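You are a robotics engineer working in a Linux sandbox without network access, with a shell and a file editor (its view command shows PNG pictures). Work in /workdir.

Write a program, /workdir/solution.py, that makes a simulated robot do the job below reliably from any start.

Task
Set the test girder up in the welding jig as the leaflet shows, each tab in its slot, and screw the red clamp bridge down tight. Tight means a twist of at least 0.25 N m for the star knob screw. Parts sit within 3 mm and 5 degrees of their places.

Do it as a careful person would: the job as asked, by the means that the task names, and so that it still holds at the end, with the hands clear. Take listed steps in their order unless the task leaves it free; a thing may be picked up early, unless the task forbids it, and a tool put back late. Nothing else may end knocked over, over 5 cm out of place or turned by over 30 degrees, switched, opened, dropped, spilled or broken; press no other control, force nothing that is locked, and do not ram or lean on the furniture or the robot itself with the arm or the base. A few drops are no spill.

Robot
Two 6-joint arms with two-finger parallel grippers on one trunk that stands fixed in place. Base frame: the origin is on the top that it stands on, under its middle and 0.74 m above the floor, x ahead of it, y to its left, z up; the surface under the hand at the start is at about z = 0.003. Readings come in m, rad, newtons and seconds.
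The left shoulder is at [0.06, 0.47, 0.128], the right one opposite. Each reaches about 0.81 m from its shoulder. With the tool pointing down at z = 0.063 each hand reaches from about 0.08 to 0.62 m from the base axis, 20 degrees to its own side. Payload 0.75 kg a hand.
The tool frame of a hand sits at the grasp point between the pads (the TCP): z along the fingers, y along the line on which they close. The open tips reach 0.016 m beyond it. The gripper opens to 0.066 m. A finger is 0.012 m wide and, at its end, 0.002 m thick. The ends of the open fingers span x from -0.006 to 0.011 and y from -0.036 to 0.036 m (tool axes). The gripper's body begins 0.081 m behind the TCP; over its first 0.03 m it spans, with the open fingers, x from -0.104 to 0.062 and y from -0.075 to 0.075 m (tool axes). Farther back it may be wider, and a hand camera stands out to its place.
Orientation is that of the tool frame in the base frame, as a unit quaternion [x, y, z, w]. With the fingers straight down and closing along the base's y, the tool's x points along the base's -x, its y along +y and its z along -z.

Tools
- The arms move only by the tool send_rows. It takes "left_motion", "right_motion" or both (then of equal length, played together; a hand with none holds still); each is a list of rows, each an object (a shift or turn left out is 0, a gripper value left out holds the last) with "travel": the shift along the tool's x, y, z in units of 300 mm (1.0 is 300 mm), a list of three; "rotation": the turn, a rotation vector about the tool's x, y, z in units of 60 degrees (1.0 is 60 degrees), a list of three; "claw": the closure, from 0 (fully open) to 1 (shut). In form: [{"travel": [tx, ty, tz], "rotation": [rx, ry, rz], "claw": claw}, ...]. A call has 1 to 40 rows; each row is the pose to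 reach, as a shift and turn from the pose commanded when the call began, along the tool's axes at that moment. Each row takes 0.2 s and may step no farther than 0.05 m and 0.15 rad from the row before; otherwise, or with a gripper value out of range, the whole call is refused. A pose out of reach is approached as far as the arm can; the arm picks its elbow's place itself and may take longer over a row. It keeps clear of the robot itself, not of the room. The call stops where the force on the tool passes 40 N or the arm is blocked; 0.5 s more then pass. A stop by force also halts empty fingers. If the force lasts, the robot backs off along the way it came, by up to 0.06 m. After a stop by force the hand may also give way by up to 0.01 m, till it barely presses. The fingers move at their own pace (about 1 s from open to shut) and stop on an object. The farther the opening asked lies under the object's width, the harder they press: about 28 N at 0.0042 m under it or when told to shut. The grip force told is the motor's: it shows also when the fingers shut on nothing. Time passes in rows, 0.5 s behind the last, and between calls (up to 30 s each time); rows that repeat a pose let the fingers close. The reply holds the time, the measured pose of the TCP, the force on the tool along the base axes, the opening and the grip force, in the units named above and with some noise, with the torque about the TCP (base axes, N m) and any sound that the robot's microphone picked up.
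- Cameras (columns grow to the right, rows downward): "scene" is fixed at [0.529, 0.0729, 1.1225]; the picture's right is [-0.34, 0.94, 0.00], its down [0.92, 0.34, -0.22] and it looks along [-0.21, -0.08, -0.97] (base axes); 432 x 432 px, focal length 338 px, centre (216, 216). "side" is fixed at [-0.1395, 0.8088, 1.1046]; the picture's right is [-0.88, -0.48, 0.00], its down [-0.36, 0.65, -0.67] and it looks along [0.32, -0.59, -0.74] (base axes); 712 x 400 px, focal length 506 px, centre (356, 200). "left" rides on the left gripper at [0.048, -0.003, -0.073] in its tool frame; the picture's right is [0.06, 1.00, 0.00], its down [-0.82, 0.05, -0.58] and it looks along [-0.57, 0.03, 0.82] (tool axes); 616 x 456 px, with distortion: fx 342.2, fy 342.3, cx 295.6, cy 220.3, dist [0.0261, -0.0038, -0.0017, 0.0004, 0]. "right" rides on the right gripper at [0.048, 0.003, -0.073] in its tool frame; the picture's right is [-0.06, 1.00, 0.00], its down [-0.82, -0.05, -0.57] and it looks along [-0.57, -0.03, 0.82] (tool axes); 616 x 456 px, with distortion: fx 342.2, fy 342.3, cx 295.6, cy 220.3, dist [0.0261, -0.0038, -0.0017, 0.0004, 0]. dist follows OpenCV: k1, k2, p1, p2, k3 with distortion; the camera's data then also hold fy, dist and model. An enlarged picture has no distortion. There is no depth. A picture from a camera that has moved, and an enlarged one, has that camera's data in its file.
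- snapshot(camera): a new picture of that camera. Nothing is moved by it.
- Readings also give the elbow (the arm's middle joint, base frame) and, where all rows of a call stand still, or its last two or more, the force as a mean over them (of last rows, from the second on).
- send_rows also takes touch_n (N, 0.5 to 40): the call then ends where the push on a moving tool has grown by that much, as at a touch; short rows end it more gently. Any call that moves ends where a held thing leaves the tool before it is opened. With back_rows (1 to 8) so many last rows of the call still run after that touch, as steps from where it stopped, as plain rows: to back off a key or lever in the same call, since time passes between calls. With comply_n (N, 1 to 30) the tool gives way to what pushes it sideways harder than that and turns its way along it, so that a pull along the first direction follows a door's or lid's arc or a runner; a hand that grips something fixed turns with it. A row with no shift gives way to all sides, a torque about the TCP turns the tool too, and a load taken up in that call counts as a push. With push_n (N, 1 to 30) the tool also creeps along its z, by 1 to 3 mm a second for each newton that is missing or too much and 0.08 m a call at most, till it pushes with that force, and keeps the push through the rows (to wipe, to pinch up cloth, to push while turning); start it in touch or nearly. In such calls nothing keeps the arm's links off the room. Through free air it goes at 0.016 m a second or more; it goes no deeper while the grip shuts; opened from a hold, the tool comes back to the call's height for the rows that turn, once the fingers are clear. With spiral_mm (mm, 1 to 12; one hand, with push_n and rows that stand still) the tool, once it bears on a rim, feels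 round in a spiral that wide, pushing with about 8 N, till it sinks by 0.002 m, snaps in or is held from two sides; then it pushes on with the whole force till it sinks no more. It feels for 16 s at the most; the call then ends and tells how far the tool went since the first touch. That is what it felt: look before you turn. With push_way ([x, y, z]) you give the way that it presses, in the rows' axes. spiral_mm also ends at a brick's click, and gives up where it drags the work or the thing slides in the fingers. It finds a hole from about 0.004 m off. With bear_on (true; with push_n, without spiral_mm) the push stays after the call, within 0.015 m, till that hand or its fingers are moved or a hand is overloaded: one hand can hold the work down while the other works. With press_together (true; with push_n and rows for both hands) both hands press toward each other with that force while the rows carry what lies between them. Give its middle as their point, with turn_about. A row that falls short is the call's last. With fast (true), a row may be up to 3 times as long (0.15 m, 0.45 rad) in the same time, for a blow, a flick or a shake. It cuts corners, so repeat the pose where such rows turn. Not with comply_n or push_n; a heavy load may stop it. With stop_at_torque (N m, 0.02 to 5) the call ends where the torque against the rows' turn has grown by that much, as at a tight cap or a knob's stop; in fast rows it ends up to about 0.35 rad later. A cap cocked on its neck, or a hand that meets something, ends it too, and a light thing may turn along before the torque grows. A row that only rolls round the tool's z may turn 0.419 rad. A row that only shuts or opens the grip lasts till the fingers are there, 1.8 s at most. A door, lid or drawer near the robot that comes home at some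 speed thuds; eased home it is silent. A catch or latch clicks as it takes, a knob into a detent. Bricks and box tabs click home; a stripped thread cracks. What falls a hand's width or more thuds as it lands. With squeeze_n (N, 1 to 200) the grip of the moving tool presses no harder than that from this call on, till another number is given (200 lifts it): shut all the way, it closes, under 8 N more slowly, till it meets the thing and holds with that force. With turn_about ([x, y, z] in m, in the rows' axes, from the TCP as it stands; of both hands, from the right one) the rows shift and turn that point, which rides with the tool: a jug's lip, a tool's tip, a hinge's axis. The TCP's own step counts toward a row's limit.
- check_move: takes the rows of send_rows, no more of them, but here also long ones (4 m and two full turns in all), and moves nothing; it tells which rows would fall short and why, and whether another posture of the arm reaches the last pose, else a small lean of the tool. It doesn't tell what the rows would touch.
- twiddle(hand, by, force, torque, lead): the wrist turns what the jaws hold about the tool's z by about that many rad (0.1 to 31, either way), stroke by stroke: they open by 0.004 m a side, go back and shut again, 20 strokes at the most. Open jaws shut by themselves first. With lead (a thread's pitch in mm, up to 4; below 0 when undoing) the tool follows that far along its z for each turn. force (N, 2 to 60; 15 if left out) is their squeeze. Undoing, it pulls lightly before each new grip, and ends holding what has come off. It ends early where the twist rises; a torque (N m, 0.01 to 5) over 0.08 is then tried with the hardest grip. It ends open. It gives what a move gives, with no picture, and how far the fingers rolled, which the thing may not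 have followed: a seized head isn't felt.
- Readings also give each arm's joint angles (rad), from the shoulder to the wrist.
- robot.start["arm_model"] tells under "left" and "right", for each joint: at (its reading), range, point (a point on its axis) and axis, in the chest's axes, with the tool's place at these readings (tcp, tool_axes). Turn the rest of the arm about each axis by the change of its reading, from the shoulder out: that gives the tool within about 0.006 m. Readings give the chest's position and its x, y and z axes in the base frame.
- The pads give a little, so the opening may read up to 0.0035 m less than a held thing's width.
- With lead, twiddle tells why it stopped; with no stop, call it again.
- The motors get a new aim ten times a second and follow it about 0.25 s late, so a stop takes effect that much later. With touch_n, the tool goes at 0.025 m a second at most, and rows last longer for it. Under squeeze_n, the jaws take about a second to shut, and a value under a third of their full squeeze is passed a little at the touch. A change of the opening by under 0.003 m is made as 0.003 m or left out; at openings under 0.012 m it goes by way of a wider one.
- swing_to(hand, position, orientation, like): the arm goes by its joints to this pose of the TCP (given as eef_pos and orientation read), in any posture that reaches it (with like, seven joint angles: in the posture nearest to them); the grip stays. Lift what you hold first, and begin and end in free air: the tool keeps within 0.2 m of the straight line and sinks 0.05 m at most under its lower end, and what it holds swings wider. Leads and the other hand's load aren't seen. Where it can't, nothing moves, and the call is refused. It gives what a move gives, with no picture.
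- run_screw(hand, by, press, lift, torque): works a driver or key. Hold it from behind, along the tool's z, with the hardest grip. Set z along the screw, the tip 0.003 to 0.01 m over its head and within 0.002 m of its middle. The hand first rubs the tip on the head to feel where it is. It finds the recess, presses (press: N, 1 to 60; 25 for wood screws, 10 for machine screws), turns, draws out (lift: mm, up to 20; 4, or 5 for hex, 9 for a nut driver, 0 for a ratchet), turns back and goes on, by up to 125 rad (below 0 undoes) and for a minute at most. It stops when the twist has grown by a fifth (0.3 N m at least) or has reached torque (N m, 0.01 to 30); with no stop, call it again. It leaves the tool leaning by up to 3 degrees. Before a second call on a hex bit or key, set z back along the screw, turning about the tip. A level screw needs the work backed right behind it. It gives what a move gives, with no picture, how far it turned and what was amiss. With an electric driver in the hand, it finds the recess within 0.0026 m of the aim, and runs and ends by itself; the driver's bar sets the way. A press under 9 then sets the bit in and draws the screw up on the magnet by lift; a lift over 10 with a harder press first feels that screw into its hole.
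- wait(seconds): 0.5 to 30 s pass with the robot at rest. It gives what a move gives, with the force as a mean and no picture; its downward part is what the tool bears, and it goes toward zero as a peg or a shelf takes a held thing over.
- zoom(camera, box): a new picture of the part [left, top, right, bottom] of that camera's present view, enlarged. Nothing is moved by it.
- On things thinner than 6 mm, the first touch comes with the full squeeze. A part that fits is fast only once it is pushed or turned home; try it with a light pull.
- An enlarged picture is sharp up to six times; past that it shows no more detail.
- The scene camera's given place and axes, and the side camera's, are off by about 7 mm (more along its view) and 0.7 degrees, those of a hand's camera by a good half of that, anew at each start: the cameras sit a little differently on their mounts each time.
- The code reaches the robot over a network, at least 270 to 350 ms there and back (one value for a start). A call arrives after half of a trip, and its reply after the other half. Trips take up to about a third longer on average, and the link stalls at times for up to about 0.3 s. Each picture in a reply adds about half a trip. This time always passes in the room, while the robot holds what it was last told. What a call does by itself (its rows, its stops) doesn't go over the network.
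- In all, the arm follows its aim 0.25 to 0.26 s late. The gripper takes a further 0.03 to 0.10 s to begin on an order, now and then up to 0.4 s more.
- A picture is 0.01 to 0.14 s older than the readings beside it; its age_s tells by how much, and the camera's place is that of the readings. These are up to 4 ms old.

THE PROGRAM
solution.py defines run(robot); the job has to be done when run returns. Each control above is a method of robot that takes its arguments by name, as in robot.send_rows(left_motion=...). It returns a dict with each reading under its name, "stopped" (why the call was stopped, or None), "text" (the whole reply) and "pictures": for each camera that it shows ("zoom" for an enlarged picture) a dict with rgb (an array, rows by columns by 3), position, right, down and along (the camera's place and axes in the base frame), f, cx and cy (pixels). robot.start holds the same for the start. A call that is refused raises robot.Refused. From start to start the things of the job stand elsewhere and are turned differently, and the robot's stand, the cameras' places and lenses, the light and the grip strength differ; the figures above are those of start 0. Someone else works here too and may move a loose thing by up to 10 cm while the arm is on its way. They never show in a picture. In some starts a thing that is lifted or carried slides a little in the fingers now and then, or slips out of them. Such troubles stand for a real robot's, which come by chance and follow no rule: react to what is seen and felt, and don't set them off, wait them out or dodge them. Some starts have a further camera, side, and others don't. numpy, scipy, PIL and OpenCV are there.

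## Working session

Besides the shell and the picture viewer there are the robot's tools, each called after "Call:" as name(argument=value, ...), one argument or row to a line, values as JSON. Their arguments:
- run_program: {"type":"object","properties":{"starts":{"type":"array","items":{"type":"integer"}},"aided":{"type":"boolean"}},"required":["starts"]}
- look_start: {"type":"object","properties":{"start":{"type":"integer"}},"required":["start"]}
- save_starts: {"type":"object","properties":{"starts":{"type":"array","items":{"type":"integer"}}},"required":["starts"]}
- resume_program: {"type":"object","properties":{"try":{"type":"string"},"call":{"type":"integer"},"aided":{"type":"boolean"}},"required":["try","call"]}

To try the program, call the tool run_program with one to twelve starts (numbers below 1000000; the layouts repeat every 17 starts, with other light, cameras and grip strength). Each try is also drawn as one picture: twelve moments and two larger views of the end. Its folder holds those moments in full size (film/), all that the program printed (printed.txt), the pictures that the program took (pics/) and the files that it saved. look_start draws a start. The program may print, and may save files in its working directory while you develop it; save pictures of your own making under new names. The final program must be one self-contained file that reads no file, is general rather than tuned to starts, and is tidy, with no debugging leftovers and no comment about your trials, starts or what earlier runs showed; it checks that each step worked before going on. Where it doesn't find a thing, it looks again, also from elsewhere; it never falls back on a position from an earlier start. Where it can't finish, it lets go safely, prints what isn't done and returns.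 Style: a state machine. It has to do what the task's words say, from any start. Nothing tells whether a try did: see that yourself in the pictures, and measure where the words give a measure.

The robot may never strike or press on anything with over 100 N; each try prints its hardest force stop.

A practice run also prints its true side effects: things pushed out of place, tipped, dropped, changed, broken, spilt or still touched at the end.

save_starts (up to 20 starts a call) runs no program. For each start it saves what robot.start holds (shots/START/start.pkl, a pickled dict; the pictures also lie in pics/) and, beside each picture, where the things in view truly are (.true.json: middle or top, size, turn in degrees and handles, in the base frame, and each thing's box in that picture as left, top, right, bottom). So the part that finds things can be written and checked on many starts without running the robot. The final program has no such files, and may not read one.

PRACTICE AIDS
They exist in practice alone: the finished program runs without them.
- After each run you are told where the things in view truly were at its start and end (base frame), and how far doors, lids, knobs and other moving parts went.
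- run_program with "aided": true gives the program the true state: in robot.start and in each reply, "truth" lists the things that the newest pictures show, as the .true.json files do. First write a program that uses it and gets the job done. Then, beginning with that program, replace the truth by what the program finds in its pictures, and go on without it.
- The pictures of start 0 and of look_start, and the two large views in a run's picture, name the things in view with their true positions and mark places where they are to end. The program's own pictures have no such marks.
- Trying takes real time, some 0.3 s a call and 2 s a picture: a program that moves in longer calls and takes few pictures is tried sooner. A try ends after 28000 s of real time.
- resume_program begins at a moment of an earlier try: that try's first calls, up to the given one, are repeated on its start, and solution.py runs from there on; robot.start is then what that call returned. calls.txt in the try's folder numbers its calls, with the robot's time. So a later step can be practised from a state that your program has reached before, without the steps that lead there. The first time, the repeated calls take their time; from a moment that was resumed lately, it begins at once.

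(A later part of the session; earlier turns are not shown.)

```bash
cd /workdir; cat src/d_vision.py
```

```text
from c_models import *  # dev

# ---------------------------------------------------------------- pictures


def tint(paint, rgb):
    """How strongly colours show a paint; only differences and thresholds have a meaning."""
    r, g, b = np.moveaxis(np.asarray(rgb, np.float32), -1, 0)
    top = np.maximum(np.maximum(r, g), b) + 20
    if paint == YELLOW:
        return (np.minimum(r, g) - b) / top
    if paint == GREEN:
        return (g - np.maximum(r, b)) / top * 1.5
    if paint == RED:
        return (r - np.maximum(g, b)) / top
    if paint == WOOD:
        return (r - b) / top
    return -0.4 * np.log(top)


def bearing(vectors):
    return np.arctan2(vectors[:, 1], vectors[:, 0])


def contrast(change):
    grey = change.mean(-1, keepdims=True)
    return np.sqrt(grey[..., 0] ** 2 + 3 * ((change - grey) ** 2).mean(-1))


class View:
    """One picture with its camera; `pose` is the best guess of where that camera was."""

    def __init__(self, picture):
        self.rgb = picture["rgb"].astype(np.float32)
        self.height, self.width = self.rgb.shape[:2]
        self.focal = np.array([picture["f"], picture.get("fy", picture["f"])])
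        self.centre = np.array([picture["cx"], picture["cy"]]) - 0.5
        self.dist = np.array(picture.get("dist", np.zeros(5)), float)
        self.given = pose(picture["position"], axes_from(picture["down"], picture["along"]))
        self.pose = self.given
        self.smooth = cv2.GaussianBlur(self.rgb, (0, 0), 0.6)
        self.dark = np.percentile(tint(BLACK, self.smooth[::4, ::4]), 25) + 0.3
        self.grain = float(np.median(contrast(np.diff(self.smooth[::4, ::2], axis=1)))) / 2
        self.blind = []

    @property
    def eye(self):
        return self.pose[:3, 3]

    def project(self, points):
        p = apply(inv(self.pose), points)
        depth = p[..., 2]
        x, y = np.moveaxis(np.clip(p[..., :2] / np.maximum(depth, 1e-4)[..., None], -2, 2), -1, 0)
        k1, k2, p1, p2, k3 = self.dist
        r2 = x * x + y * y
        gain = 1 + r2 * (k1 + r2 * (k2 + r2 * k3))
        bent = np.stack([x * gain + 2 * p1 * x * y + p2 * (r2 + 2 * x * x),
                         y * gain + p1 * (r2 + 2 * y * y) + 2 * p2 * x * y], -1)
        return np.where(depth[..., None] > 0.01, bent * self.focal + self.centre, -1e4)

    def on_level(self, pixels, z):
        flat = (np.reshape(pixels, (-1, 1, 2)) - self.centre) / self.focal
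        flat = cv2.undistortPoints(flat.astype(float), np.eye(3), self.dist)[:, 0]
        rays = np.column_stack([flat, np.ones(len(flat))]) @ self.pose[:3, :3].T
        return self.eye + rays * ((z - self.eye[2]) / np.minimum(rays[:, 2], -1e-3))[:, None]

    def inside(self, pixels, border=3):
        return ((pixels > border) & (pixels < (self.width - 1 - border, self.height - 1 - border))).all(-1)

    def colours(self, pixels):
        if not pixels.size:
            return np.zeros((0, 3))
        grid = np.atleast_2d(pixels[..., 0]).astype(np.float32), np.atleast_2d(pixels[..., 1]).astype(np.float32)
        out = cv2.remap(self.smooth, *grid, cv2.INTER_LINEAR, borderMode=cv2.BORDER_REPLICATE)
        return out.reshape(pixels.shape[:-1] + (3,))

    def shows(self, paint, rgb):
        """Which of these colours of the picture may be the paint."""
        return tint(paint, rgb) > {PLAIN: -np.inf, YELLOW: 0.33, GREEN: 0.15, BLACK: self.dark}.get(paint, 0.245)

    def sees(self, points, others=()):
        """Which points are in the picture and not hidden."""
        seen = self.inside(self.project(points))
        for bodies, grown in ((self.blind, 1.5 * MM), (others, -0.25 * MM)):
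            for body in bodies:
                seen[seen] = ~body.hides(self.eye, points[seen], grown)
        return seen


def mosaic(whole, tiles, factor):
    """One sharp view from a picture and enlarged parts of it."""
    lens = np.array([[whole["f"], 0, whole["cx"]], [0, whole.get("fy", whole["f"]), whole["cy"]], [0, 0, 1]])
    flat = cv2.undistort(whole["rgb"], lens, np.array(whole.get("dist", np.zeros(5)), float))
    rgb = cv2.resize(flat, None, fx=factor, fy=factor, interpolation=cv2.INTER_CUBIC).astype(np.float32)
    for tile in tiles:
        scale = whole["f"] * factor / tile["f"]
        shift = np.array([whole["cx"], whole["cy"]]) * factor - 0.5 - (np.array([tile["cx"], tile["cy"]]) - 0.5) * scale
        layers = np.dstack([tile["rgb"], np.ones(tile["rgb"].shape[:2])]).astype(np.float32)
        layers = cv2.warpAffine(layers, np.column_stack([np.eye(2) * scale, shift]), rgb.shape[1::-1])
        covered = layers[..., 3] > 0.9
        patch = layers[covered][:, :3] / layers[covered][:, 3:]
        rgb[covered] = patch * np.median((rgb[covered][::7] + 1) / (patch[::7] + 1), axis=0)
    return View(dict(whole, rgb=rgb, f=lens[0, 0] * factor, fy=lens[1, 1] * factor, cx=whole["cx"] * factor,
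                     cy=whole["cy"] * factor, dist=np.zeros(5)))


def edge_rows(view, bodies):
    """Edge samples that face the camera: point, tangent, inward, paint, weight, body, pitch."""
    rows = []
    for index, body in enumerate(bodies):
        s = body.shape.outline(apply(inv(body.pose), view.eye))
        turn = body.pose[:3, :3].T
        rows.append(np.column_stack([apply(body.pose, s[:, :3]), s[:, 3:6] @ turn, s[:, 6:9] @ turn, s[:, 9:],
                                     np.full(len(s), index), np.full(len(s), body.shape.pitch * MM)]))
    return np.vstack(rows)


def drawn(view, rows):
    """Where edge samples lie in a picture, their inward normals there, their weights and their lengths."""
    pixels, ahead, within = view.project(rows[:, :3] + np.stack([0 * rows[:, 3:6], rows[:, 3:6], rows[:, 6:9]]) * 1e-5)
    along = (ahead - pixels) / 1e-5
    normal = units(along)[:, ::-1] * (1, -1)
    normal *= np.where(((within - pixels) * normal).sum(1) < 0, -1, 1)[:, None]
    length = np.linalg.norm(along, axis=1) * rows[:, 12]
    return pixels, normal, rows[:, 10] * np.clip(length, 0.3, 6) / 6, length


class Edges:
    """The visible edge samples of some bodies, and the pictures' steps of colour near each of them."""

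    def __init__(self, views, bodies, others):
        parts = []
        for number, view in enumerate(views):
            rows = edge_rows(view, bodies)
            rows = rows[view.sees(rows[:, :3], list(bodies) + list(others))]
            pixels, normal, weight, length = drawn(view, rows)
            pull = ((view.project(rows[:, :3] + np.eye(3)[:, None] * 1e-5) - pixels) * normal).sum(2).T / 1e-5
            parts.append((rows, pixels, normal, weight, length, pull, np.full(len(rows), number)))
        rows, self.pixels, self.normal, self.weight, self.length, self.pull, self.source = map(np.concatenate, zip(*parts))
        self.views, self.points, self.paint, self.owner = views, rows[:, :3], rows[:, 9], rows[:, 11]

    def slopes(self, pivot):
        """How far each sample moves across its edge, in pixels, for a nudge about the pivot."""
        return np.hstack([self.pull, np.cross(self.points - pivot, self.pull)])

    def search(self, reach, taken=()):
        """Find the strongest steps within `reach` pixels: their offsets and how well each suits its edge.

        Steps count little where they lie along the edges of other things, as a view's map in `taken` has them.
        """
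        steps = np.arange(-reach - 3, reach + 3.01, 0.5 if reach < 8 else 1.0)
        stride = steps[1] - steps[0]
        line = self.pixels[:, None] + steps[:, None] * self.normal[:, None]
        apart = np.clip(self.length / 3, 0.75, 2)[:, None, None]
        along = self.normal[:, None, ::-1] * (1, -1) * apart
        strips, inside = np.zeros((5, *line.shape[:2], 3), np.float32), np.zeros(line.shape[:2], bool)
        grain = np.zeros((len(line), 1))
        for number in set(self.source):
            rows, view = self.source == number, self.views[number]
            strips[:, rows] = [view.colours(line[rows] + k * along[rows]) for k in range(-2, 3)]
            inside[rows], grain[rows] = view.inside(line[rows], 1), view.grain
        profile = strips.mean(0)
        k = round(1 / stride)
        across = contrast(np.roll(profile, -k, 1) - np.roll(profile, k, 1)) / 2
        lengthwise = contrast(np.tensordot(np.arange(-2, 3) / 10, strips, 1) / apart)
        before, after = np.roll(across, 1, 1), np.roll(across, -1, 1)
        level = 0.4 + 0.9 * grain + 0.018 * profile.mean(2)
        clean = np.maximum(across - 1.5 * lengthwise, 0) ** 2
        quality = clean / (clean + level ** 2) * (0.7 + 0.3 * clean / (clean + 16 * level ** 2))
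        quality *= (across >= before) & (across > after) & (np.abs(steps) <= reach) & inside
        for paint in set(self.paint) - {PLAIN}:
            rows = self.paint == paint
            shade = tint(paint, profile[rows])
            rise = np.roll(shade, -2 * k, 1) - np.roll(shade, 2 * k, 1)
            quality[rows] *= np.clip(0.1 + rise / 0.15, 0.1, 1)
        for number, ways in enumerate(taken):
            rows = self.source == number
            cells = np.rint(line[rows]).astype(int).clip(0, np.array(ways.shape[::-1]) - 1)
            along = np.abs(np.sin(ways[cells[..., 1], cells[..., 0]] - bearing(self.normal[rows])[:, None])) < 0.3
            quality[rows] *= np.where(along, 0.35, 1)
        best = np.argsort(-quality, axis=1)[:, :4 + reach // 5]
        fine = 0.5 * (before - after) / np.minimum(before - 2 * across + after, -1e-6)
        self.offset = np.take_along_axis(steps + np.clip(fine, -0.5, 0.5) * stride, best, 1)
        self.quality = np.take_along_axis(quality, best, 1)

    def match(self, moved, blur):
        """For samples moved across their edges: how well each is borne out, and the offset it is drawn to."""
        fit = self.quality * np.exp(-0.5 * ((self.offset - moved[:, None]) / blur) ** 2)
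        best = fit.argmax(1)[:, None]
        return np.take_along_axis(fit, best, 1)[:, 0], np.take_along_axis(self.offset, best, 1)[:, 0]

    def table(self, rows, reach, blur):
        grid = np.arange(-reach, reach + 1)
        fit = self.quality[rows, :, None] * np.exp(-0.5 * ((self.offset[rows, :, None] - grid) / blur) ** 2)
        return np.pad(fit.max(1) * self.weight[rows, None], ((0, 0), (1, 1))).astype(np.float32)


class Fit:
    """The nudge about `pivot` that lays some bodies on pictures, and its covariance.

    Of the `extent` of edges in sight an `amount` is borne out, which is its `support`; `merit` is a log-likelihood.
    """

    def __init__(self, pivot, cov):
        self.pivot, self.cov, self.step = pivot, cov, np.zeros(6)
        self.support = self.amount = self.extent = self.strain = 0.0
        self.merit = -math.inf

    def moved(self, at):
        return nudged(at, self.step, self.pivot)

    def unmoved(self, at):
        return inv(self.moved(np.eye(4))) @ at


def spread(shift, turn, axes=np.eye(3)):
    """A covariance of nudges from standard deviations in mm and degrees along the given axes."""
    both = np.kron(np.eye(2), axes)
    return both @ np.diag(np.r_[np.ones(3) * shift * MM, np.ones(3) * turn * DEG] ** 2) @ both.T


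def repivot(cov, old, new):
    carry = np.eye(6)
    carry[:3, 3:] = np.cross(np.eye(3), new - old).T
    return carry @ cov @ carry.T


def align(views, bodies, others, pivot, cov, taken=()):
    """Nudge the bodies, as one and within the covariance, until their edges lie on those of the views."""
    fit = Fit(pivot, cov)
    root = np.linalg.cholesky(cov + np.eye(6) * 1e-14)
    guess, reach = np.zeros(6), 0
    for stage, blurs in enumerate([(2.5, 2, 1.5, 1.2, 1), (1.5, 1.2, 1, 1), (1.5, 1.2, 1, 1), (1, 0.8, 0.8, 0.8)]):
        if stage == 1 and reach < 6:
            continue
        edges = Edges(views, [Body(b.shape, fit.moved(b.pose)) for b in bodies], others)
        if len(edges.points) < 8:
            return Fit(pivot, cov)
        slopes = edges.slopes(pivot + fit.step[:3]) @ root
        reach = (int(np.clip(2.7 * np.percentile(np.linalg.norm(slopes, axis=1), 80), 4, 40)), reach, 5, 3)[stage]
        edges.search(reach, taken)
        starts = (scattered_starts(edges, slopes, reach) if stage == 0 else
                  sliding_starts(edges, slopes, guess, reach) if stage == 1 else [guess])
        _, guess, firmness, borne = max((refine(edges, slopes, guess, s, blurs) for s in starts), key=lambda t: t[0])
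        fit.step = root @ guess
    fit.cov = root @ np.linalg.inv(firmness) @ root.T
    fit.amount, fit.extent = float(edges.weight @ borne), float(edges.weight.sum())
    fit.support, fit.strain = fit.amount / fit.extent, norm(guess)
    fit.merit = 2 * (fit.amount - 0.3 * fit.extent) - (guess @ guess + np.linalg.slogdet(firmness)[1]) / 2
    return fit


def promising(edges, slopes, base, pool, reach, blur, most):
    """The best few of a pool of nudges that differ from each other; nudges are in standard deviations."""
    rows = np.random.default_rng(0).permutation(len(slopes))[:350]
    moved = (pool - base).astype(np.float32) @ slopes[rows].T.astype(np.float32)
    cells = np.clip(np.rint(moved).astype(int) + reach + 1, 0, 2 * reach + 2)
    score = edges.table(rows, reach, blur)[np.arange(len(rows)), cells].sum(1) * len(slopes) / len(rows)
    kept = []
    for i in np.argsort((pool ** 2).sum(1) / 2 - score)[:200]:
        if len(kept) < most and (np.abs(cells[kept] - cells[i]).mean(1) > 0.7 * blur).all():
            kept.append(i)
    return pool[kept]


def scattered_starts(edges, slopes, reach):
    rng = np.random.default_rng(0)
    pool = np.vstack([np.zeros(6), rng.normal(size=(300 if reach < 7 else 2500, 6))])
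    for blur, width, most in ((max(1.5, reach / 7), 0.3, 25), (max(1.3, reach / 14), 0.12, 12)):
        pool = promising(edges, slopes, 0, pool, reach, blur, most)
        pool = np.vstack([pool, np.repeat(pool, 40, 0) + rng.normal(size=(40 * len(pool), 6)) * width])
    return promising(edges, slopes, 0, pool, reach, 1.3, 6)


def sliding_starts(edges, slopes, guess, reach):
    """Nudges along each of the ways in which a fit can slide while most of its edges stay where they are."""
    ways = np.linalg.eigh(slopes.T @ (slopes * edges.weight[:, None]))[1].T
    lines = [guess + np.outer(np.r_[-3:-0.2:0.08, 0.25:3:0.08], way) for way in np.vstack([ways, np.eye(6)[:3]])]
    return [guess] + [start for line in lines for start in promising(edges, slopes, guess, line, reach, 1.3, 1)]


def refine(edges, slopes, base, guess, blurs):
    for blur in blurs:
        borne, target = edges.match(slopes @ (guess - base), blur)
        weight = edges.weight * borne / 0.7 ** 2
        firmness = np.eye(6) + slopes.T @ (slopes * weight[:, None])
        guess = np.linalg.solve(firmness, slopes.T @ (weight * (target + slopes @ base)))
    borne, _ = edges.match(slopes @ (guess - base), 1.2)
    return edges.weight @ borne - 0.5 * guess @ guess, guess, firmness, borne


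# ---------------------------------------------------------------- finding things anywhere in a picture

def overall(borne, weight, paint):
    """The mean support of edge samples, which is high only where both plain and painted ones are borne out."""
    groups = np.column_stack([paint == PLAIN, paint != PLAIN]) * weight[:, None]
    sums = groups.sum(0) + 1e-9
    return np.exp(np.log(borne @ (groups / sums) + 0.01) @ (sums / sums.sum()))


class Chart:
    """For each paint and each of 16 directions, a coarse map of how well the picture shows such an edge."""

    RIM = 160

    def __init__(self, view, shrink):
        self.shrink = min(1.0, shrink)
        small = cv2.resize(view.rgb, None, fx=self.shrink, fy=self.shrink, interpolation=cv2.INTER_AREA)
        self.rgb = cv2.GaussianBlur(small, (0, 0), 0.6)

    def cells(self, pixels):
        return np.rint((pixels + 0.5) * self.shrink - 0.5).astype(int)

    def layers(self, paint):
        if paint == PLAIN:
            down, right = np.gradient(self.rgb, axis=(0, 1))
            strongest = (down ** 2 + right ** 2).argmax(2)[..., None]
            down, right = (np.take_along_axis(part, strongest, 2)[..., 0] for part in (down, right))
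            level = 2.5 + 0.04 * self.rgb.mean(2)
        else:
            down, right = np.gradient(tint(paint, self.rgb))
            level = 0.04
        size = np.hypot(down, right) + 1e-9
        strength = size ** 2 / (size ** 2 + level ** 2) * 255
        out = []
        for way in np.arange(16) * math.pi / 8:
            facing = (right * math.cos(way) + down * math.sin(way)) / size
            layer = (strength * (facing if paint == PLAIN else np.maximum(facing, 0)) ** 8).astype(np.uint8)
            out.append(np.pad(cv2.GaussianBlur(layer, (0, 0), 0.7), self.RIM))
        return out


def hunt(view, shape, spot, rests, centre, radius, others, paint=None, levels=(0.0,), most=12):
    """The likeliest poses of a shape that lies within the radius of a place, the best first."""
    step = float(np.clip(shape.radius / 38, 2 * MM, 4.5 * MM))
    distance = norm(view.eye - centre)
    chart = Chart(view, distance / view.focal[0] / step)
    paints = sorted(set(shape.samples[:, 15]) | {PLAIN} | {flank[4] for flank in shape.flanks})
    maps = np.array([chart.layers(p) for p in paints])
    strides = np.array(maps.strides)
    allowed = cv2.dilate(view.shows(shape.paint if paint is None else paint, chart.rgb).astype(np.uint8), np.ones((3, 3)))
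    pixels = (np.argwhere(allowed)[:, ::-1] + 0.5) / chart.shrink - 0.5
    found = []
    for (rest, period), level in itertools.product(rests if len(pixels) else (), levels):
        places = view.on_level(pixels, level + apply(rest, spot)[2])
        places = places[(np.linalg.norm((places - centre)[:, :2], axis=1) < radius) & (np.abs(places[:, 0] - 0.33) < 0.45)]
        places = places[view.sees(places, others)]
        side = distance * min(1 / 9, 3 * step / np.ptp(shape.hull @ rest[2, :3]))
        patches = np.unique(np.floor(places[:, :2] / side), axis=0, return_inverse=True)[1].ravel()
        for patch in range(patches.max() + 1 if len(places) else 0):
            group = places[patches == patch]
            middle = group.mean(0)
            cells = (chart.cells(view.project(group)) + chart.RIM) @ strides[:1:-1]
            for yaw in np.arange(0, max(period, 1e-3), min(20 * DEG, 2.2 * step / shape.radius)):
                body = Body(shape, yawed((middle[0], middle[1], level), yaw) @ rest)
                rows = edge_rows(view, [body])
                rows = rows[::len(rows) // 90 + 1]
                rows = rows[~body.hides(view.eye, rows[:, :3])]
                where, normal, weight, _ = drawn(view, rows)
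                reach = np.rint((where - view.project(middle)) * chart.shrink).clip(1 - chart.RIM, chart.RIM - 1)
                way = np.rint(bearing(normal) * 8 / math.pi) % 16
                offsets = np.column_stack([np.searchsorted(paints, rows[:, 9]), way, reach[:, ::-1]]) @ strides
                score = overall(maps.ravel()[cells[:, None] + offsets.astype(int)], weight, rows[:, 9]) / 255
                for _ in range(2):
                    best = score.argmax()
                    found.append((score[best], shifted(body.pose, group[best] - middle)))
                    score[np.linalg.norm(group - group[best], axis=1) < 25 * MM] = 0
    kept = []
    for score, guess in sorted(found, key=lambda entry: -entry[0]):
        if len(kept) == most or score < 0.05:
            break
        place = apply(guess, spot)
        near = [k for k in kept if norm((apply(k, spot) - place)[:2]) < max(20 * MM, shape.radius / 5)]
        if len(near) < 3 and all(np.abs(k[:3, :3] - guess[:3, :3]).max() > 0.3 for k in near):
            kept.append(guess)
    return kept


def explained(view, bodies):
    """A map with the bearings of the known bodies' edges on their pixels, and no number elsewhere."""
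    ways = np.full((view.height, view.width), np.nan, np.float32)
    edges = Edges([view], [body for body in bodies if len(body.shape.samples)], [])
    along = edges.normal[:, ::-1] * (1, -1) * edges.length[:, None] / 2
    for a, b, way in zip(*np.rint([edges.pixels - along, edges.pixels + along]).astype(int), bearing(edges.normal)):
        cv2.line(ways, a, b, way, 3)
    return ways


def credit(view, body, others, taken):
    """How well a view bears a body out, from 0 to 1, by its colour and by edges that are not taken by others."""
    edges = Edges([view], [body], others)
    if len(edges.points) < 8:
        return 0.0
    edges.search(3)
    borne = edges.match(np.zeros(len(edges.points)), 1.2)[0]
    weight = edges.weight * np.where(np.isnan(taken[tuple(np.rint(edges.pixels).astype(int).T[::-1])]), 1, 0.1)
    whole = drawn(view, edge_rows(view, [body]))[2].sum()
    merit = overall(borne, weight, edges.paint) * min(1.0, weight.sum() / (0.45 * whole))
    filling = apply(body.pose, body.shape.filling)
    colours = view.colours(view.project(filling[view.sees(filling, others)]))
    if body.shape.paint != PLAIN:
        merit *= min(1.0, view.shows(body.shape.paint, colours).mean() / 0.6) if colours.size else 0
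    return merit


def ring_pairs(view, jig=None):
    """The jig's coloured rings in its own frame and their pixels, by their pattern; a rough pose narrows the search."""
    model = np.array(DISC_HOLES + INSERTS + [STUD_HOLE]) @ (1, 1j) * MM
    pixels, green = [], []
    for paint in (YELLOW, GREEN):
        outlines, _ = cv2.findContours(view.shows(paint, view.smooth).astype(np.uint8), cv2.RETR_EXTERNAL,
                                       cv2.CHAIN_APPROX_NONE)
        for outline in outlines:
            outline = outline[:, 0].astype(float)
            size = np.ptp(view.on_level(outline, JIG_TOP)[:, :2], axis=0)
            if size.min() > 11 * MM and size.max() < 36 * MM:
                pixels.append((outline.min(0) + outline.max(0)) / 2)
                green.append(paint == GREEN)
    if len(pixels) < 5:
        return None
    pixels = np.array(pixels)
    seen = view.on_level(pixels, JIG_TOP)[:, :2] @ (1, 1j)
    unlike = np.array(green) != (np.arange(9) == 8)[:, None]
    best = (0, None)
    for a, b in itertools.combinations(range(9), 2):
        turn = (seen[None] - seen[:, None]) / (model[b] - model[a])
        fair = (np.abs(np.abs(turn) - 1) < (0.06 if jig is None else 0.25)) & ~unlike[a][:, None] & ~unlike[b]
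        if jig is not None:
            fair &= np.abs(np.angle(turn / (jig[0, 0] + 1j * jig[1, 0]))) < 40 * DEG
        for i, j in np.argwhere(fair):
            miss = np.abs((seen[i] + turn[i, j] * (model - model[a]))[:, None] - seen) + unlike
            score = np.exp(-(miss.min(1) / ((5 if jig is None else 12) * MM)) ** 2)
            if score.sum() > best[0]:
                best = (score.sum(), score > 0.1, miss.argmin(1))
    if best[0] < 5:
        return None
    _, good, match = best
    return np.column_stack([model.real, model.imag, np.zeros(9)])[good], pixels[match[good]]


def fit_points(view, points, pixels, pivot, cov):
    """The nudge, within the covariance, that lays points on their pixels."""
    fit = Fit(pivot, cov)

    def miss(step):
        return (view.project(apply(nudged(np.eye(4), step, pivot), points)) - pixels).ravel() / 1.5

    for _ in range(8):
        error = miss(fit.step)
        slopes = np.column_stack([(miss(fit.step + 1e-6 * axis) - error) / 1e-6 for axis in np.eye(6)])
        fit.cov = np.linalg.inv(np.linalg.inv(cov) + slopes.T @ slopes)
        fit.step = fit.cov @ slopes.T @ (slopes @ fit.step - error)
    return fit
```

```bash
cd /workdir; cat src/e_arm.py
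```

```text
from d_vision import *  # dev

# ---------------------------------------------------------------- one arm

OPEN = 66 * MM
STAGE = 6.5 * MM
PINCH = np.array([4, 0, 12]) * MM
WAIST_INWARD, WAIST_OUTWARD = 1.345, 1.13
# Standard deviations of what is unknown: joint offsets, sag, the base's shift and tilt, the camera's mount.
FAULTS = np.r_[np.array([3, 3, 3, 3, 3, 6, 0.2, 0.2, 0.4, 0.4]) * DEG, np.array([20, 20, 4]) * MM, 0.6 * DEG,
               0.6 * DEG, np.full(3, 3 * MM), np.full(3, 0.4 * DEG)]
# How far the command leads a joint that comes to rest going down, and going up.
FRICTION = np.array([(-2, -34, -8, -4, -6, -4), (2, 7, 8, 4, 6, 4)]) * 1e-3


class Arm:
    """Moves one arm, and learns where its camera and fingers truly are for given joint readings."""

    def __init__(self, robot, hand):
        self.robot, self.hand = robot, hand
        self.chain = Chain(robot.start["arm_model"][hand], np.array(robot.start["chest position"]))
        self.side = np.sign(self.chain.shoulder[1])
        self.foot = Body(ARM_BASE, pose(self.chain.shoulder * (1, 1, 0)))
        self.limits = self.chain.range.copy()
        self.limits[0] = sorted((-self.side * WAIST_INWARD, self.side * WAIST_OUTWARD))
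        self.limits[4, 0] = 0.12
        self.limits[2, 0] = self.chain.crook + 0.15
        self.sightings, self.load, self.hold = [], None, None
        self.read(robot.start)
        self.command, self.lead, self.heading, self.unsure = self.q, FRICTION.copy(), np.ones(6, int), 10.0
        self.lens = View(robot.start["pictures"][hand])
        self.mount = inv(read_pose(robot.start, hand)) @ self.lens.given
        self.eye, self.eye_cov = self.mount, spread(3, 0.3)
        self.believe(np.zeros(len(FAULTS)), np.diag(FAULTS ** 2))
        outward = rot(Z * self.side * 62 * DEG)
        self.rest = self.chain.inverse(pose(self.foot.place + outward @ (0.3, 0, 0.25), outward @ rot(Y * math.pi)))

    def read(self, reply):
        self.q = self.chain.inverse(read_pose(reply, self.hand), self.chain.joints(reply[self.hand + "_joint angles"]))
        if self.q is None:
            self.q = self.chain.joints(reply[self.hand + "_joint angles"])
        self.width = reply[self.hand + "_gripper_width"]
        if self.load:
            self.load.pose = self.tool() @ self.hold

    # -- the learnt model

    def believe(self, faults, cov):
        self.faults, self.cov = faults, cov
        self.base = nudged(np.eye(4), np.r_[faults[10:15], 0], self.chain.shoulder)
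        self.bracket = nudged(self.mount, faults[15:])

    def weights(self, q):
        """The rough torque of gravity on the four middle joints."""
        upper, fore = self.chain.upper * math.sin(q[1] + self.chain.crook), self.chain.fore * math.sin(q[1] + q[2])
        c, s, roll, pitch = math.cos(q[1] + q[2]), math.sin(q[1] + q[2]), q[3], q[4]
        hand = 0.81 * (c * math.cos(roll) * math.sin(pitch) + s * math.cos(pitch))
        return np.array([20 * upper + 12.5 * fore + hand, 12.5 * fore + hand,
                         -0.81 * s * math.sin(roll) * math.sin(pitch),
                         0.81 * (c * math.sin(pitch) + s * math.cos(roll) * math.cos(pitch))])

    def offsets(self, q):
        return self.faults[:6] + np.r_[0, self.faults[6:10] * self.weights(q), 0]

    def camera(self, q):
        return self.base @ self.chain.forward(q + self.offsets(q)) @ self.bracket

    def tool(self, q=None):
        return self.camera(self.q if q is None else q) @ inv(self.eye)

    def slopes(self, q):
        """How the camera's pose changes with each of the faults."""
        flange, points, axes = self.chain.frames(q + self.offsets(q))
        flange, points, axes = self.base @ flange, apply(self.base, points), axes @ self.base[:3, :3].T
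        eye = apply(flange, self.bracket[:3, 3])
        joints = np.vstack([np.cross(axes, eye - points).T, axes.T])
        tilts = np.vstack([np.cross([X, Y], eye - self.chain.shoulder).T, np.eye(3)[:, :2]])
        return np.hstack([joints, joints[:, 1:5] * self.weights(q), np.eye(6)[:, :3], tilts,
                          np.kron(np.eye(2), flange[:3, :3])])

    def doubt(self, q):
        """The covariance of the camera's pose."""
        slopes = self.slopes(q)
        return slopes @ self.cov @ slopes.T + (spread(1.5, 0.4) if self.load else spread(0.6, 0.15))

    def trim(self, view):
        """Make the model agree, hereabouts, with a view whose pose has been found from a fixture."""
        self.base = view.pose @ inv(self.camera(view.q)) @ self.base

    def untrim(self):
        self.believe(self.faults, self.cov)

    def learn(self, view, cov):
        """Take in a view whose pose has been found from a fixture."""
        self.untrim()
        self.sightings.append((view.q, view.pose, np.linalg.inv(cov + spread(0.25, 0.06))))
        for _ in range(3 if len(self.sightings) < 6 else 1):
            firmness, pull = np.diag(FAULTS ** -2), -self.faults / FAULTS ** 2
            for q, seen, weight in self.sightings:
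                slopes, miss = self.slopes(q), gap(self.camera(q), seen)
                weight = weight / max(1.0, miss @ weight @ miss / 40) if len(self.sightings) > 5 else weight
                firmness = firmness + slopes.T @ weight @ slopes
                pull = pull + slopes.T @ weight @ miss
            cov = np.linalg.inv(firmness)
            self.believe(self.faults + cov @ pull, cov)

    def learn_fingers(self, view):
        """Find from their outline where the fingers lie before the camera."""
        view.blind = []
        tool = view.pose @ inv(self.eye)
        turn = np.kron(np.eye(2), tool[:3, :3])
        fit = align([view], self.fingers(tool, self.width), [], view.eye, turn @ self.eye_cov @ turn.T)
        if fit.support > 0.4:
            self.eye = inv(fit.moved(tool)) @ view.pose
            self.eye_cov = turn.T @ fit.cov @ turn + spread(0.2, 0.03)
        return fit.support > 0.4

    def solve(self, tool, margin=0.06, exact=True):
        """The joint readings that bring the true tool to a pose, or None."""
        q = self.chain.inverse(inv(self.base) @ tool @ self.eye @ inv(self.bracket))
        if q is None:
            return None
        q = q - (self.offsets(q - self.faults[:6]) if exact else self.faults[:6])
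        q[5] = wrap(q[5])
        return q if self.margin(q) >= margin else None

    def margin(self, q):
        return float(min((q - self.limits[:, 0]).min(), (self.limits[:, 1] - q).min()))

    def joints_for(self, tool):
        q = self.solve(tool, 0.0)
        if q is None:
            raise Trouble(f"a pose is out of the {self.hand} arm's reach")
        return q

    # -- its bodies

    @staticmethod
    def fingers(tool, width):
        return [Body(shape, tool @ pose(Y * side * width / 2)) for side, shape in FINGERS.items()]

    def links(self, q):
        """The tool's pose, and the palm, the forearm and the upper arm."""
        flange, points, axes = self.chain.frames(q + self.offsets(q))
        tool = self.base @ flange @ self.bracket @ inv(self.eye)
        limbs = [Body(shape, self.base @ pose(points[i], axes_from(axes[1], points[i + 1] - points[i])))
                 for shape, i in ((FOREARM, 2), (UPPER_ARM, 1))]
        return tool, [Body(PALM, tool)] + limbs

    def bodies(self, q=None, width=None):
        tool, links = self.links(self.q if q is None else q)
        return self.fingers(tool, self.width if width is None else width) + links

    # -- its camera

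    def look(self, target=None, size=0.1):
        """A view of the hand's camera; with a target, enlarged to about that size round it."""
        self.lens.pose = self.camera(self.q)
        frame = np.array([self.lens.width, self.lens.height])
        share = 1 if target is None else max(0.2, size * self.lens.focal[1] / norm(target - self.lens.eye) / frame[1])
        if share > 0.85:
            picture = self.robot.snapshot(camera=self.hand)["pictures"][self.hand]
        else:
            corner = np.clip(self.lens.project(target) - frame * share / 2, 0, frame * (1 - share))
            box = [int(v) for v in np.r_[corner, corner + frame * share]]
            picture = self.robot.zoom(camera=self.hand, box=box)["pictures"]["zoom"]
        view = View(picture)
        q = self.chain.inverse(view.given @ inv(self.mount), self.q)
        view.q = self.q if q is None else q
        view.pose, view.cov = self.camera(view.q), self.doubt(view.q)
        view.blind = self.fingers(view.pose @ inv(self.eye), self.width)
        return view

    # -- its moves

    def send(self, commands, claw=None, **options):
        """Play rows that lead through commanded joint angles; returns why they were cut short, if they were."""
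        reply = None
        for first in range(0, len(commands), 40):
            back = inv(self.chain.forward(self.command))
            steps = [back @ self.chain.forward(q) for q in commands[first:first + 40]]
            rows = [{"travel": (step[:3, 3] / 0.3).tolist(), "rotation": (rotvec(step[:3, :3]) / (60 * DEG)).tolist(),
                     **({} if claw is None else {"claw": claw})} for step in steps]
            reply = self.robot.send_rows(**{self.hand + "_motion": rows}, **options)
            self.command = commands[first + len(rows) - 1]
            self.read(reply)
            cut = reply["stopped"] or ("out of reach" in reply["text"] and "out of reach")
            if cut or "push_n" in options:
                self.rebase()
                return cut or None
        return None

    def rebase(self):
        """Take up the command again after the robot has set it to the measured pose."""
        self.command = self.q
        self.unsure += 3

    def play(self, commands):
        cut = self.send(commands + commands[-1:])
        if cut:
            raise Trouble(f"the {self.hand} arm stopped: {cut}")

    def follow(self, waypoints, stride=0.04, last_stride=None):
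        """Go through joint waypoints, with each command ahead of its joint by that joint's friction."""
        before, commands = self.heading.copy(), [self.command]
        here, turned, last = self.q, self.q, np.zeros(6)
        for q in waypoints:
            heading = np.where(np.abs(q - here) > 7e-4, q > here, self.heading).astype(int)
            turned = np.where(heading != self.heading, here, turned)
            self.heading = heading
            if last.any() and unit(last) @ unit(q - here) < 0.8:
                commands.append(commands[-1])
            for share in (0.15, 1):
                commands += self.between(commands[-1], here + (q - here) * share + self.lead[heading, range(6)],
                                         last_stride if last_stride and q is waypoints[-1] else stride)
            self.unsure += 5 * norm(q - here)
            here, last = q, q - here
        self.play(commands[1:])
        self.learn_friction(before, (self.q - turned) * (2 * self.heading - 1) > 1e-3)

    def learn_friction(self, before, moved):
        ahead, behind = (self.heading, range(6)), (1 - self.heading, range(6))
        self.unsure /= self.unsure + 1
        surprise = self.command - self.q - self.lead[ahead]
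        surprise *= np.maximum(self.unsure, 1 - 5e-3 / np.maximum(np.abs(surprise), 1e-6)) * np.where(moved, 1, 0.7)
        self.lead[ahead] += surprise
        self.lead[behind] += surprise * np.where(self.heading == before, 1, 0.5)
        band = np.clip(self.lead[1] - self.lead[0], 0.3 * np.ptp(FRICTION, axis=0), 2 * np.ptp(FRICTION, axis=0))
        self.lead[behind] = self.lead[ahead] + band * (1 - 2 * self.heading)

    def between(self, a, b, stride):
        count = 1
        while True:
            steps = [a + (b - a) * k / count for k in range(count + 1)]
            poses = [self.chain.forward(q) for q in steps]
            worst = max(max(norm(g[:3]) / stride, norm(g[3:]) / 0.13) for g in map(gap, poses, poses[1:]))
            if worst <= 1:
                return steps[1:]
            count = max(count + 1, int(count * worst))

    def line(self, *tools):
        """Joint waypoints along straight lines from where the tool is through the given poses."""
        out, here = [], self.tool()
        for tool in tools:
            step = gap(here, tool)
            count = int(max(norm(step[:3]) / 0.03, norm(step[3:]) / 0.15)) + 1
            out += [self.joints_for(blend(here, tool, k / count)) for k in range(1, count + 1)]
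            here = tool
        if np.abs(np.diff([self.q] + out, axis=0)).max() > 1.2:
            raise Trouble(f"the {self.hand} wrist would have to turn over")
        return out

    def miss(self, tool, way, points):
        """How far points that ride with the tool are from where that pose would have them: across a way, and along."""
        miss = apply(self.tool(), points) - apply(tool, points)
        return np.linalg.norm(np.cross(miss, way), axis=1).max(), float((miss @ way).mean())

    def reach(self, tool, within, stride=0.012):
        """Go straight to a pose, and on toward it while the tool stays short."""
        for _ in range(3):
            self.follow(self.line(tool), stride)
            if norm(self.tool()[:3, 3] - tool[:3, 3]) < within:
                break

    def poise(self, tool, way, points, within, back=10 * MM):
        """Come to a pose exactly: slowly, and with every joint last moving as it will on the way ahead."""
        q = self.joints_for(tool)
        behind = shifted(tool, -way * back)
        lean = self.joints_for(behind) - q
        lean = np.sign(lean + 1e-4) * np.maximum(np.abs(lean), 3.5e-3)
        for _ in range(3):
            self.follow(self.line(behind)[:-1] + [q + lean, q + 0.75 * lean, q], 0.008, max(1.1 * MM, within))
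            across, along = self.miss(tool, way, points)
            if across < within and abs(along) < 2.5 * MM:
                break

    def advance(self, tool, way, beyond):
        """Go on to a pose and a little beyond, in stages so short that a blocked tool presses only lightly.

        Returns how far the tool stays short of the pose.
        """
        short = (tool[:3, 3] - self.tool()[:3, 3]) @ way
        while True:
            aim = self.joints_for(shifted(tool, -way * max(short - STAGE, -beyond)))
            self.play(self.between(self.command, aim + self.lead[self.heading, range(6)], 1.6 * MM))
            before, short = short, (tool[:3, 3] - self.tool()[:3, 3]) @ way
            if before - STAGE <= -beyond or before - short < 0.25 * STAGE or short < 0.5 * MM - beyond:
                return short

    def spread_fingers(self, width):
        self.send([self.command], claw=float(np.clip(1 - width / OPEN, 0, 1)))

    def take(self, part, hold):
        """Note that the fingers hold a part, whose pose in the tool's frame is `hold`; or none."""
        self.load, self.hold = part, hold
        self.unsure += 10

    def press(self, force, **options):
        """Push what is held straight down."""
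        return self.send([self.command] * 3, push_n=force, push_way=(-self.tool()[2, :3]).tolist(), **options)

    def slides(self):
        """Guesses at the held part's pose: as it was, or slid and turned between the pads, or pushed up there."""
        tool, part, guesses = self.tool(), self.load, []
        for scale, up, odds in ((0.25, 0, 0), (1.2, 0, 3), (1.2, 7, 5), (3, 0, 8)):
            slide = spread((3 * scale, 0.3, 3 * scale), np.array([0.3, 5, 0.3]) * scale + (0.6, 0, 0.6), tool[:3, :3])
            cov = part.spinless(repivot(slide, apply(tool, PINCH), part.spot)) + part.loose(0.3, 0.3)
            guesses.append((shifted(part.pose, Z * up * MM), cov, odds))
        return guesses
```

```bash
cd /workdir; cat src/f_world.py
```

```text
from e_arm import *  # dev

# ---------------------------------------------------------------- what is known of the table

NEEDED = {DISC: 6, STUD: 1, BOTTOM_FLANGE: 1, WEB: 1, STIFFENER: 4, END_PLATE: 2, TOP_FLANGE: 1, BRIDGE: 1, SCREW: 2}
TABLE, TABLE_RADIUS = np.array([0.3, 0.0, 0.0]), 0.85
UPRIGHT_PLATES = (WEB, STIFFENER, END_PLATE)
SURE = 0.4
SCREW_STANDS = 103


class Part(Body):
    """A part with the covariance of its pose; `seat` is its place in the jig once it sits there."""

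    def __init__(self, kind, at, cov):
        super().__init__(kind.shape, at, kind.name)
        self.kind, self.cov, self.seat, self.failures = kind, cov, None, []

    @property
    def spot(self):
        return apply(self.pose, self.kind.spot)

    def twin_near(self, at):
        """The pose, of those in which the part looks as it does, that is nearest to the given one."""
        if self.kind.round:
            return pose(self.place, turn_between(at[:3, 2], self.pose[:3, 2]) @ at[:3, :3])
        return max((self.pose @ twin for twin in self.kind.twins), key=lambda t: np.vdot(t[:3, :3], at[:3, :3]))

    def spinless(self, cov):
        """A covariance without the turn that leaves a round part as it is."""
        keep = np.eye(6)
        keep[3:, 3:] -= np.outer(self.pose[:3, 2], self.pose[:3, 2]) * self.kind.round
        return keep @ cov @ keep

    def loose(self, shift, turn):
        return self.spinless(spread(shift, turn))

    def near(self, cov, odds=0):
        """A guess at its pose: a pose, a covariance about the spot and the logarithm of the odds against it."""
        return self.pose, cov, odds

    def wobble(self, at, lean=0.0):
        """The covariance, about the spot, of the play that the part has in its seat."""
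        lean = lean or (0.8 if self.kind in UPRIGHT_PLATES else 0.1)
        play = spread((0.6, 0.6, 0.15), (lean, lean / 3, 0.4), at[:3, :3])
        return self.spinless(repivot(play, at[:3, 3], apply(at, self.kind.spot)))

    def stands(self, at):
        """Guesses at how it stands in a seat: squarely, or, for a plate, tipped to either side."""
        tips = [at @ pose(turn=tipped(X, lean)) for lean in (-10, 10) if self.kind in UPRIGHT_PLATES]
        return [(at, self.wobble(at), 0)] + [(tip, self.wobble(tip, 2.5), 6) for tip in tips]

    @property
    def leans(self):
        return bool(self.seat) and angle(self.pose[:3, 2], Z) > 1 * DEG


class Gate:
    """A shift from a seat at which a part is lined up to within `play`; a seated part may `guide` it."""

    def __init__(self, shift, play, guide=None):
        self.shift, self.play, self.guide = np.array(shift, float) * MM, play * MM, guide


class Seat:
    """A place for a part on a body, or on the table, with the gates on the way in."""

    def __init__(self, kind, on, local, gates=(), cost=0.0):
        self.kind, self.on, self.local, self.gates, self.cost = kind, on, local, gates, cost

    @property
    def pose(self):
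        return self.local if self.on is None else self.on.pose @ self.local


OVER_HOLE, OVER_SLOT = Gate((0, 0, 25), 0.8), Gate((0, 0, 10), 0.6, BOTTOM_FLANGE)


def leaflet_steps(jig):
    """The seats of each step of the leaflet."""
    return [[Seat(DISC, jig, at(*hole), [OVER_HOLE]) for hole in DISC_HOLES],
            [Seat(STUD, jig, at(*STUD_HOLE), [OVER_HOLE])],
            [Seat(BOTTOM_FLANGE, jig, at(), [Gate((0, 0, 20), 1.2)])],
            [Seat(WEB, jig, at(z=6, turn=ALONG), [OVER_SLOT])],
            [Seat(STIFFENER, jig, at(x, y, 6), [Gate((x, 0, 14), 4), Gate((x / 4, 0, 11), 1.5, BOTTOM_FLANGE),
                                                Gate((x / 40, 0, 10), 0.6, BOTTOM_FLANGE)])
             for x, y, *_ in STIFFENER_SLOTS],
            [Seat(END_PLATE, jig, at(x, y, 6), [Gate((0, y / 18, 24), 2.5), OVER_SLOT]) for x, y, *_ in END_SLOTS],
            [Seat(TOP_FLANGE, jig, at(z=66), [Gate((0, 0, 10), 0.6, WEB)])],
            [Seat(BRIDGE, jig, at(), [Gate((0, 0, 11), 0.7, TOP_FLANGE)])],
            [Seat(SCREW, jig, at(x, y, 96), [Gate((0, 0, 91), 0.8, BRIDGE), Gate((0, 0, 5), 0.8)]) for x, y in INSERTS]]


def slid_to(level, at):
    """A level pose, shifted and turned in its plane to come nearest to another one."""
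    return nudged(level, gap(level, at) * (1, 1, 0, 0, 0, 1))


def along_ray(eye, point, size):
    ray = np.r_[unit(point - eye) * size * MM, 0, 0, 0]
    return np.outer(ray, ray)


def levelled(at, eye, middle, height):
    """A fixture's pose slid along the line of sight through its middle to the height, and set level."""
    point = apply(at, middle)
    point = eye + (point - eye) * (height + middle[2] - eye[2]) / (point[2] - eye[2])
    return yawed(point, math.atan2(at[1, 0], at[0, 0])) @ pose(-middle)


class World:
    """The fixtures and the parts. The jig fixes the frame: it is taken to stand level where it was first seen."""

    def __init__(self, feet):
        self.stand = [Body(POLE, np.eye(4))] + feet
        self.jig = self.rack = self.block = self.leaflet = None
        self.parts, self.steps = [], []

    @property
    def fixtures(self):
        return [body for body in (self.jig, self.rack, self.block) if body]

    def bodies(self, *without):
        known = self.fixtures + [self.leaflet] * bool(self.leaflet) + self.stand + self.parts
        return [body for body in known if body not in without]

    def missing(self, kind):
        return NEEDED[kind] - sum(part.kind is kind for part in self.parts)

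    def find_jig(self, view):
        pairs = ring_pairs(view)
        if pairs:
            model, seen = (p[:, :2] @ (1, 1j) for p in (pairs[0], view.on_level(pairs[1], JIG_TOP)))
            turn = np.angle(np.vdot(model - model.mean(), seen - seen.mean()))
            place = seen.mean() - np.exp(1j * turn) * model.mean()
            self.jig = Body(JIG, yawed((place.real, place.imag, JIG_TOP), turn), "jig")
            self.steps = leaflet_steps(self.jig)

    def anchor(self, view, cov, fixture):
        """Correct a view's pose, whose covariance is given, by a fixture and what sits in it; None if it can't."""
        bodies = [fixture] + [part for part in self.parts if part.seat and fixture is self.jig]
        fit = align([view], bodies, self.bodies(*bodies), fixture.middle, repivot(cov, view.eye, fixture.middle))
        if fit.amount < 12 or fit.support < 0.3:
            return None
        view.pose = fit.unmoved(view.pose)
        return repivot(fit.cov, fit.pivot, view.eye)

    def track(self, views, part, *guesses):
        """Fit a part to views from the likeliest of some guesses.

        Returns whether the views bear it out, or None where they show too little of it.
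        """
        others = self.bodies(part)
        taken = [explained(view, others) for view in views]
        fits = [(align(views, [Body(part.shape, at)], others, apply(at, part.kind.spot), cov, taken), at, odds)
                for at, cov, odds in guesses]
        if fits[0][0].extent < 12:
            return None
        fit, at, _ = max(fits, key=lambda entry: entry[0].merit - entry[2])
        if fit.support < 0.38:
            return False
        part.pose, part.cov = fit.moved(at), fit.cov + part.loose(0.15, 0.3)
        if len(views) == 1:
            part.cov += along_ray(views[0].eye, part.spot, 8 * norm(part.spot - views[0].eye))
        return True

    def check_seated(self, views, *kinds):
        """Measure how the seated parts of some kinds lie within their play, and whether a plate has tipped."""
        for part in [part for kind in kinds for part in self.seated(kind)]:
            square = slid_to(part.seat.pose, part.pose)
            guesses = [part.near(part.wobble(part.pose, 2.5))] * part.leans + part.stands(square)
            if self.track(views, part, *guesses) and angle(part.pose[:3, 2], Z) < 4 * DEG:
                part.pose = slid_to(square, part.pose)

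    def find_fixtures(self, view):
        self.block = self.block or self.find_fixture(view, BLOCK, "block", (-110, -40, 26), WOOD, 0.25)
        self.leaflet = self.leaflet or self.find_fixture(view, LEAFLET, "leaflet", (9, -90, 16), BLACK, 0.3, 1.0)
        if not self.rack:
            self.rack = self.find_fixture(view, RACK, "rack", (50, 100, 4.5), WOOD, 0.15)
            self.parts += [Part(kind, self.rack.pose @ place, None) for kind, place in RACK_PLACES if self.rack]

    def find_missing(self, view, centre=TABLE, radius=TABLE_RADIUS):
        for kind in (BRIDGE, STUD, DISC, SCREW, BOTTOM_FLANGE, TOP_FLANGE, WEB, END_PLATE, STIFFENER):
            if self.missing(kind) and (self.rack or kind.shape.paint != PLAIN):
                self.parts += self.find(view, kind, centre, radius)

    def find_fixture(self, view, shape, name, spot, paint, least, swing=math.pi):
        spot, others = np.array(spot) * MM, self.bodies()
        rests, best = [(yawed((0, 0, 0), -swing) @ pose(-spot * (1, 1, 0)), 2 * swing)], (least, None)
        for guess in hunt(view, shape, spot, rests, TABLE, TABLE_RADIUS, others, paint, most=6):
            body = Body(shape, guess)
            cov = spread((4, 4, 1), (0.5, 0.5, 2)) + along_ray(view.eye, body.middle, 6)
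            fit = align([view], [body], others, body.middle, cov)
            body = Body(shape, levelled(fit.moved(guess), view.eye, spot, 0), name)
            if fit.support > best[0] and fit.amount > 25 and room([body], self.fixtures, 0) > -5 * MM:
                best = (fit.support, body)
        return best[1]

    def sockets(self, kind):
        """The poses of a part that stands in a hole."""
        jig = [self.jig.pose @ at(*hole) for hole in JIG_HOLES]
        block = [[self.block.pose @ at(*hole) for hole in holes] if self.block else []
                 for holes in (BLOCK_HOLES, SCREW_HOLES)]
        if kind not in (DISC, STUD, SCREW):
            return [self.rack.pose @ place for owner, place in RACK_PLACES if owner is kind and self.rack]
        if kind is SCREW:
            return [hole @ at(z=SCREW_STANDS - hole[2, 3] / MM) for hole in block[1]] + [
                hole @ at(z=SCREW_STANDS - 30) for hole in jig]
        return jig + block[0]

    def berths(self, part, toward, least=20 * MM):
        """Free places where a part can wait on its way toward a point, the cheapest first."""
        kind, seats = part.kind, []
        if kind in (DISC, STUD):
            seats += [Seat(kind, self.jig, at(*hole), [OVER_HOLE]) for hole in JIG_HOLES]
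            seats += [Seat(kind, self.block, at(*hole), [OVER_HOLE]) for hole in BLOCK_HOLES if self.block]
        elif kind is SCREW and self.block:
            seats += [Seat(kind, self.block, at(x, y, SCREW_STANDS), [Gate((0, 0, 44), 0.8)]) for x, y, _ in SCREW_HOLES]
        elif kind is BRIDGE and self.block:
            seats += [Seat(kind, self.block, at(x, y, z, ALONG), cost=1.5) for x, z in ((-5, 46), (-170, 26))
                      for y in (-60, -90)]
        elif self.rack:
            places = [place for owner, place in RACK_PLACES if owner is kind]
            places += [at(159, y, 10, ALONG) for y in (-76, 0, 76) if kind is STIFFENER]
            seats += [Seat(kind, self.rack, place, [Gate((0, 0, 20), 0.6)]) for place in places]
        others = [other for other in self.parts if other is not part]
        seats = [seat for seat in seats if all(Body(kind.shape, seat.pose).distance(o, 5 * MM) > 4 * MM for o in others)]
        rng, obstacles, spots = np.random.default_rng(len(part.failures)), self.bodies(part), []
        rests = [rest for rest, _ in kind.rests if kind is BRIDGE or len(kind.rests) == 1 or abs(rest[2, 2]) < 0.9][:2]
        for _ in range(600):
            place = (rng.uniform(0.1, 0.5), rng.uniform(-0.42, 0.42) * rng.choice((0.3, 1)), 0)
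            spot = yawed(place, rng.uniform(0, 2 * math.pi)) @ rests[rng.integers(3) // 2 % len(rests)]
            if len(spots) < 60 and room([Body(kind.shape, shifted(spot, Z * 20 * MM))], obstacles, 19 * MM) > 18 * MM \
                    and all(Body(kind.shape, spot).distance(o, 19 * MM) > 18 * MM for o in obstacles):
                spots.append(Seat(kind, None, spot, cost=1.5))
        for seat in seats + spots:
            seat.cost += norm(seat.pose[:3, 3] - toward) + norm(seat.pose[:3, 3] - part.place)
        return sorted((seat for seat in seats + spots if norm(seat.pose[:3, 3] - part.place) >= least),
                      key=lambda seat: seat.cost)

    def open_seats(self):
        """The empty seats of the leaflet's first step that is not done."""
        taken = [part.seat for part in self.parts]
        return next(filter(None, ([seat for seat in step if seat not in taken] for step in self.steps)), [])

    def seated(self, kind):
        return [part for part in self.parts if part.seat and part.kind is kind]

    def guided(self, seat, guide):
        """A seat's pose, moved as far as the seated part of the guiding kind is off its own seat."""
        for part in self.seated(guide):
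            return slid_to(seat.pose, slid_to(part.seat.pose, part.pose) @ inv(part.seat.pose) @ seat.pose)
        return seat.pose

    def claim(self, part):
        """Count a part as seated if it sits in an open seat; a plate may be tipped there."""
        for seat in self.open_seats():
            if seat.kind is part.kind and not part.seat:
                home = self.guided(seat, seat.gates[-1].guide)
                at = part.twin_near(home)
                step = gap(np.eye(4), inv(home) @ at)
                tipped_over = part.kind in UPRIGHT_PLATES and 4 * DEG < abs(step[3]) < 16 * DEG
                if norm(step[:2]) < 2.3 * MM and abs(step[2]) < 2.3 * MM and norm(step[3 + tipped_over:]) < 4.2 * DEG:
                    part.seat, part.pose = seat, at if tipped_over else slid_to(home, at)
        return bool(part.seat)

    def settle(self, part, eye):
        """Slide a part along the line of sight until it lies on whatever is under it."""
        ray = (eye - part.spot) / (eye[2] - part.spot[2])
        part.pose = shifted(part.pose, -ray * part.bottom)
        for _ in range(40):
            if room([part], self.fixtures, 0) > -3.5 * MM:
                break
            part.pose = shifted(part.pose, ray * 2 * MM)

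    def find(self, view, kind, centre=TABLE, radius=TABLE_RADIUS, most=None):
        """Parts of a kind that a view shows near a place and that are not known yet, the surest first."""
        others, most = self.bodies(), most or self.missing(kind)
        near = view.eye[2] < 0.6
        guesses = [(guess, False) for guess in hunt(
            view, kind.shape, kind.spot, kind.rests, centre, radius, others,
            levels=(0, 0.028) if near else (0,), most=9 + 3 * most)]
        taken = explained(view, others)
        for socket in self.sockets(kind):
            colours = view.colours(view.project(apply(socket, kind.shape.filling)))
            if norm((socket[:3, 3] - centre)[:2]) < radius and view.shows(kind.shape.paint, colours).mean() > 0.35:
                guesses.append((socket, True))
        scored = []
        for guess, standing in guesses:
            part = Part(kind, guess, None)
            cov = part.loose(2, 4 if kind is SCREW else 1) if standing else part.loose(3, (5, 5, 7))
            cov += along_ray(view.eye, part.spot, 0 if standing else 10)
            fit = align([view], [part], others, part.spot, cov)
            part.pose, part.cov = fit.moved(guess), cov
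            usual = standing or guess[2, 2] * kind.rests[0][0][2, 2] > 0.9
            scored.append((credit(view, part, others, taken) * (1 + 0.1 * usual - 0.02 * fit.strain), part, standing))
        found = []
        for merit, part, standing in sorted(scored, key=lambda entry: -entry[0]):
            sight = unit(part.spot - view.eye)
            rivals = [p for p in found + self.parts if norm(np.cross(sight, p.spot - view.eye)) < 16 * MM]
            if merit > SURE and not rivals and len(found) < most and all(part.distance(p, 0) > -4 * MM for p in found):
                if not standing and not near:
                    self.settle(part, view.eye)
                part.merit = merit  # dev
                found.append(part)
        return found

    def review(self, view, part):
        """Find a part again in a near view, and correct its neighbours; a part that is not there is forgotten."""
        resting = spread((2, 2, 0.7), (1.5, 1.5, 3))
        for other in self.parts:
            if other is not part and not other.seat and other.distance(part, 0.08) < 0.08:
                self.track([view], other, other.near(resting if other.shape.paint == PLAIN else other.loose(2, 3)))
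        if part.shape.paint == PLAIN and self.track([view], part, part.near(resting), part.near(part.loose(3, 4), 5)):
            return True
        self.parts.remove(part)
        for radius in (0.03, 0.15):
            for found in self.find(view, part.kind, part.spot, radius, 1):
                part.pose, part.cov = found.pose, found.cov
                self.parts.append(part)
                self.track([view], part, part.near(part.cov))
                return True
        return False
```

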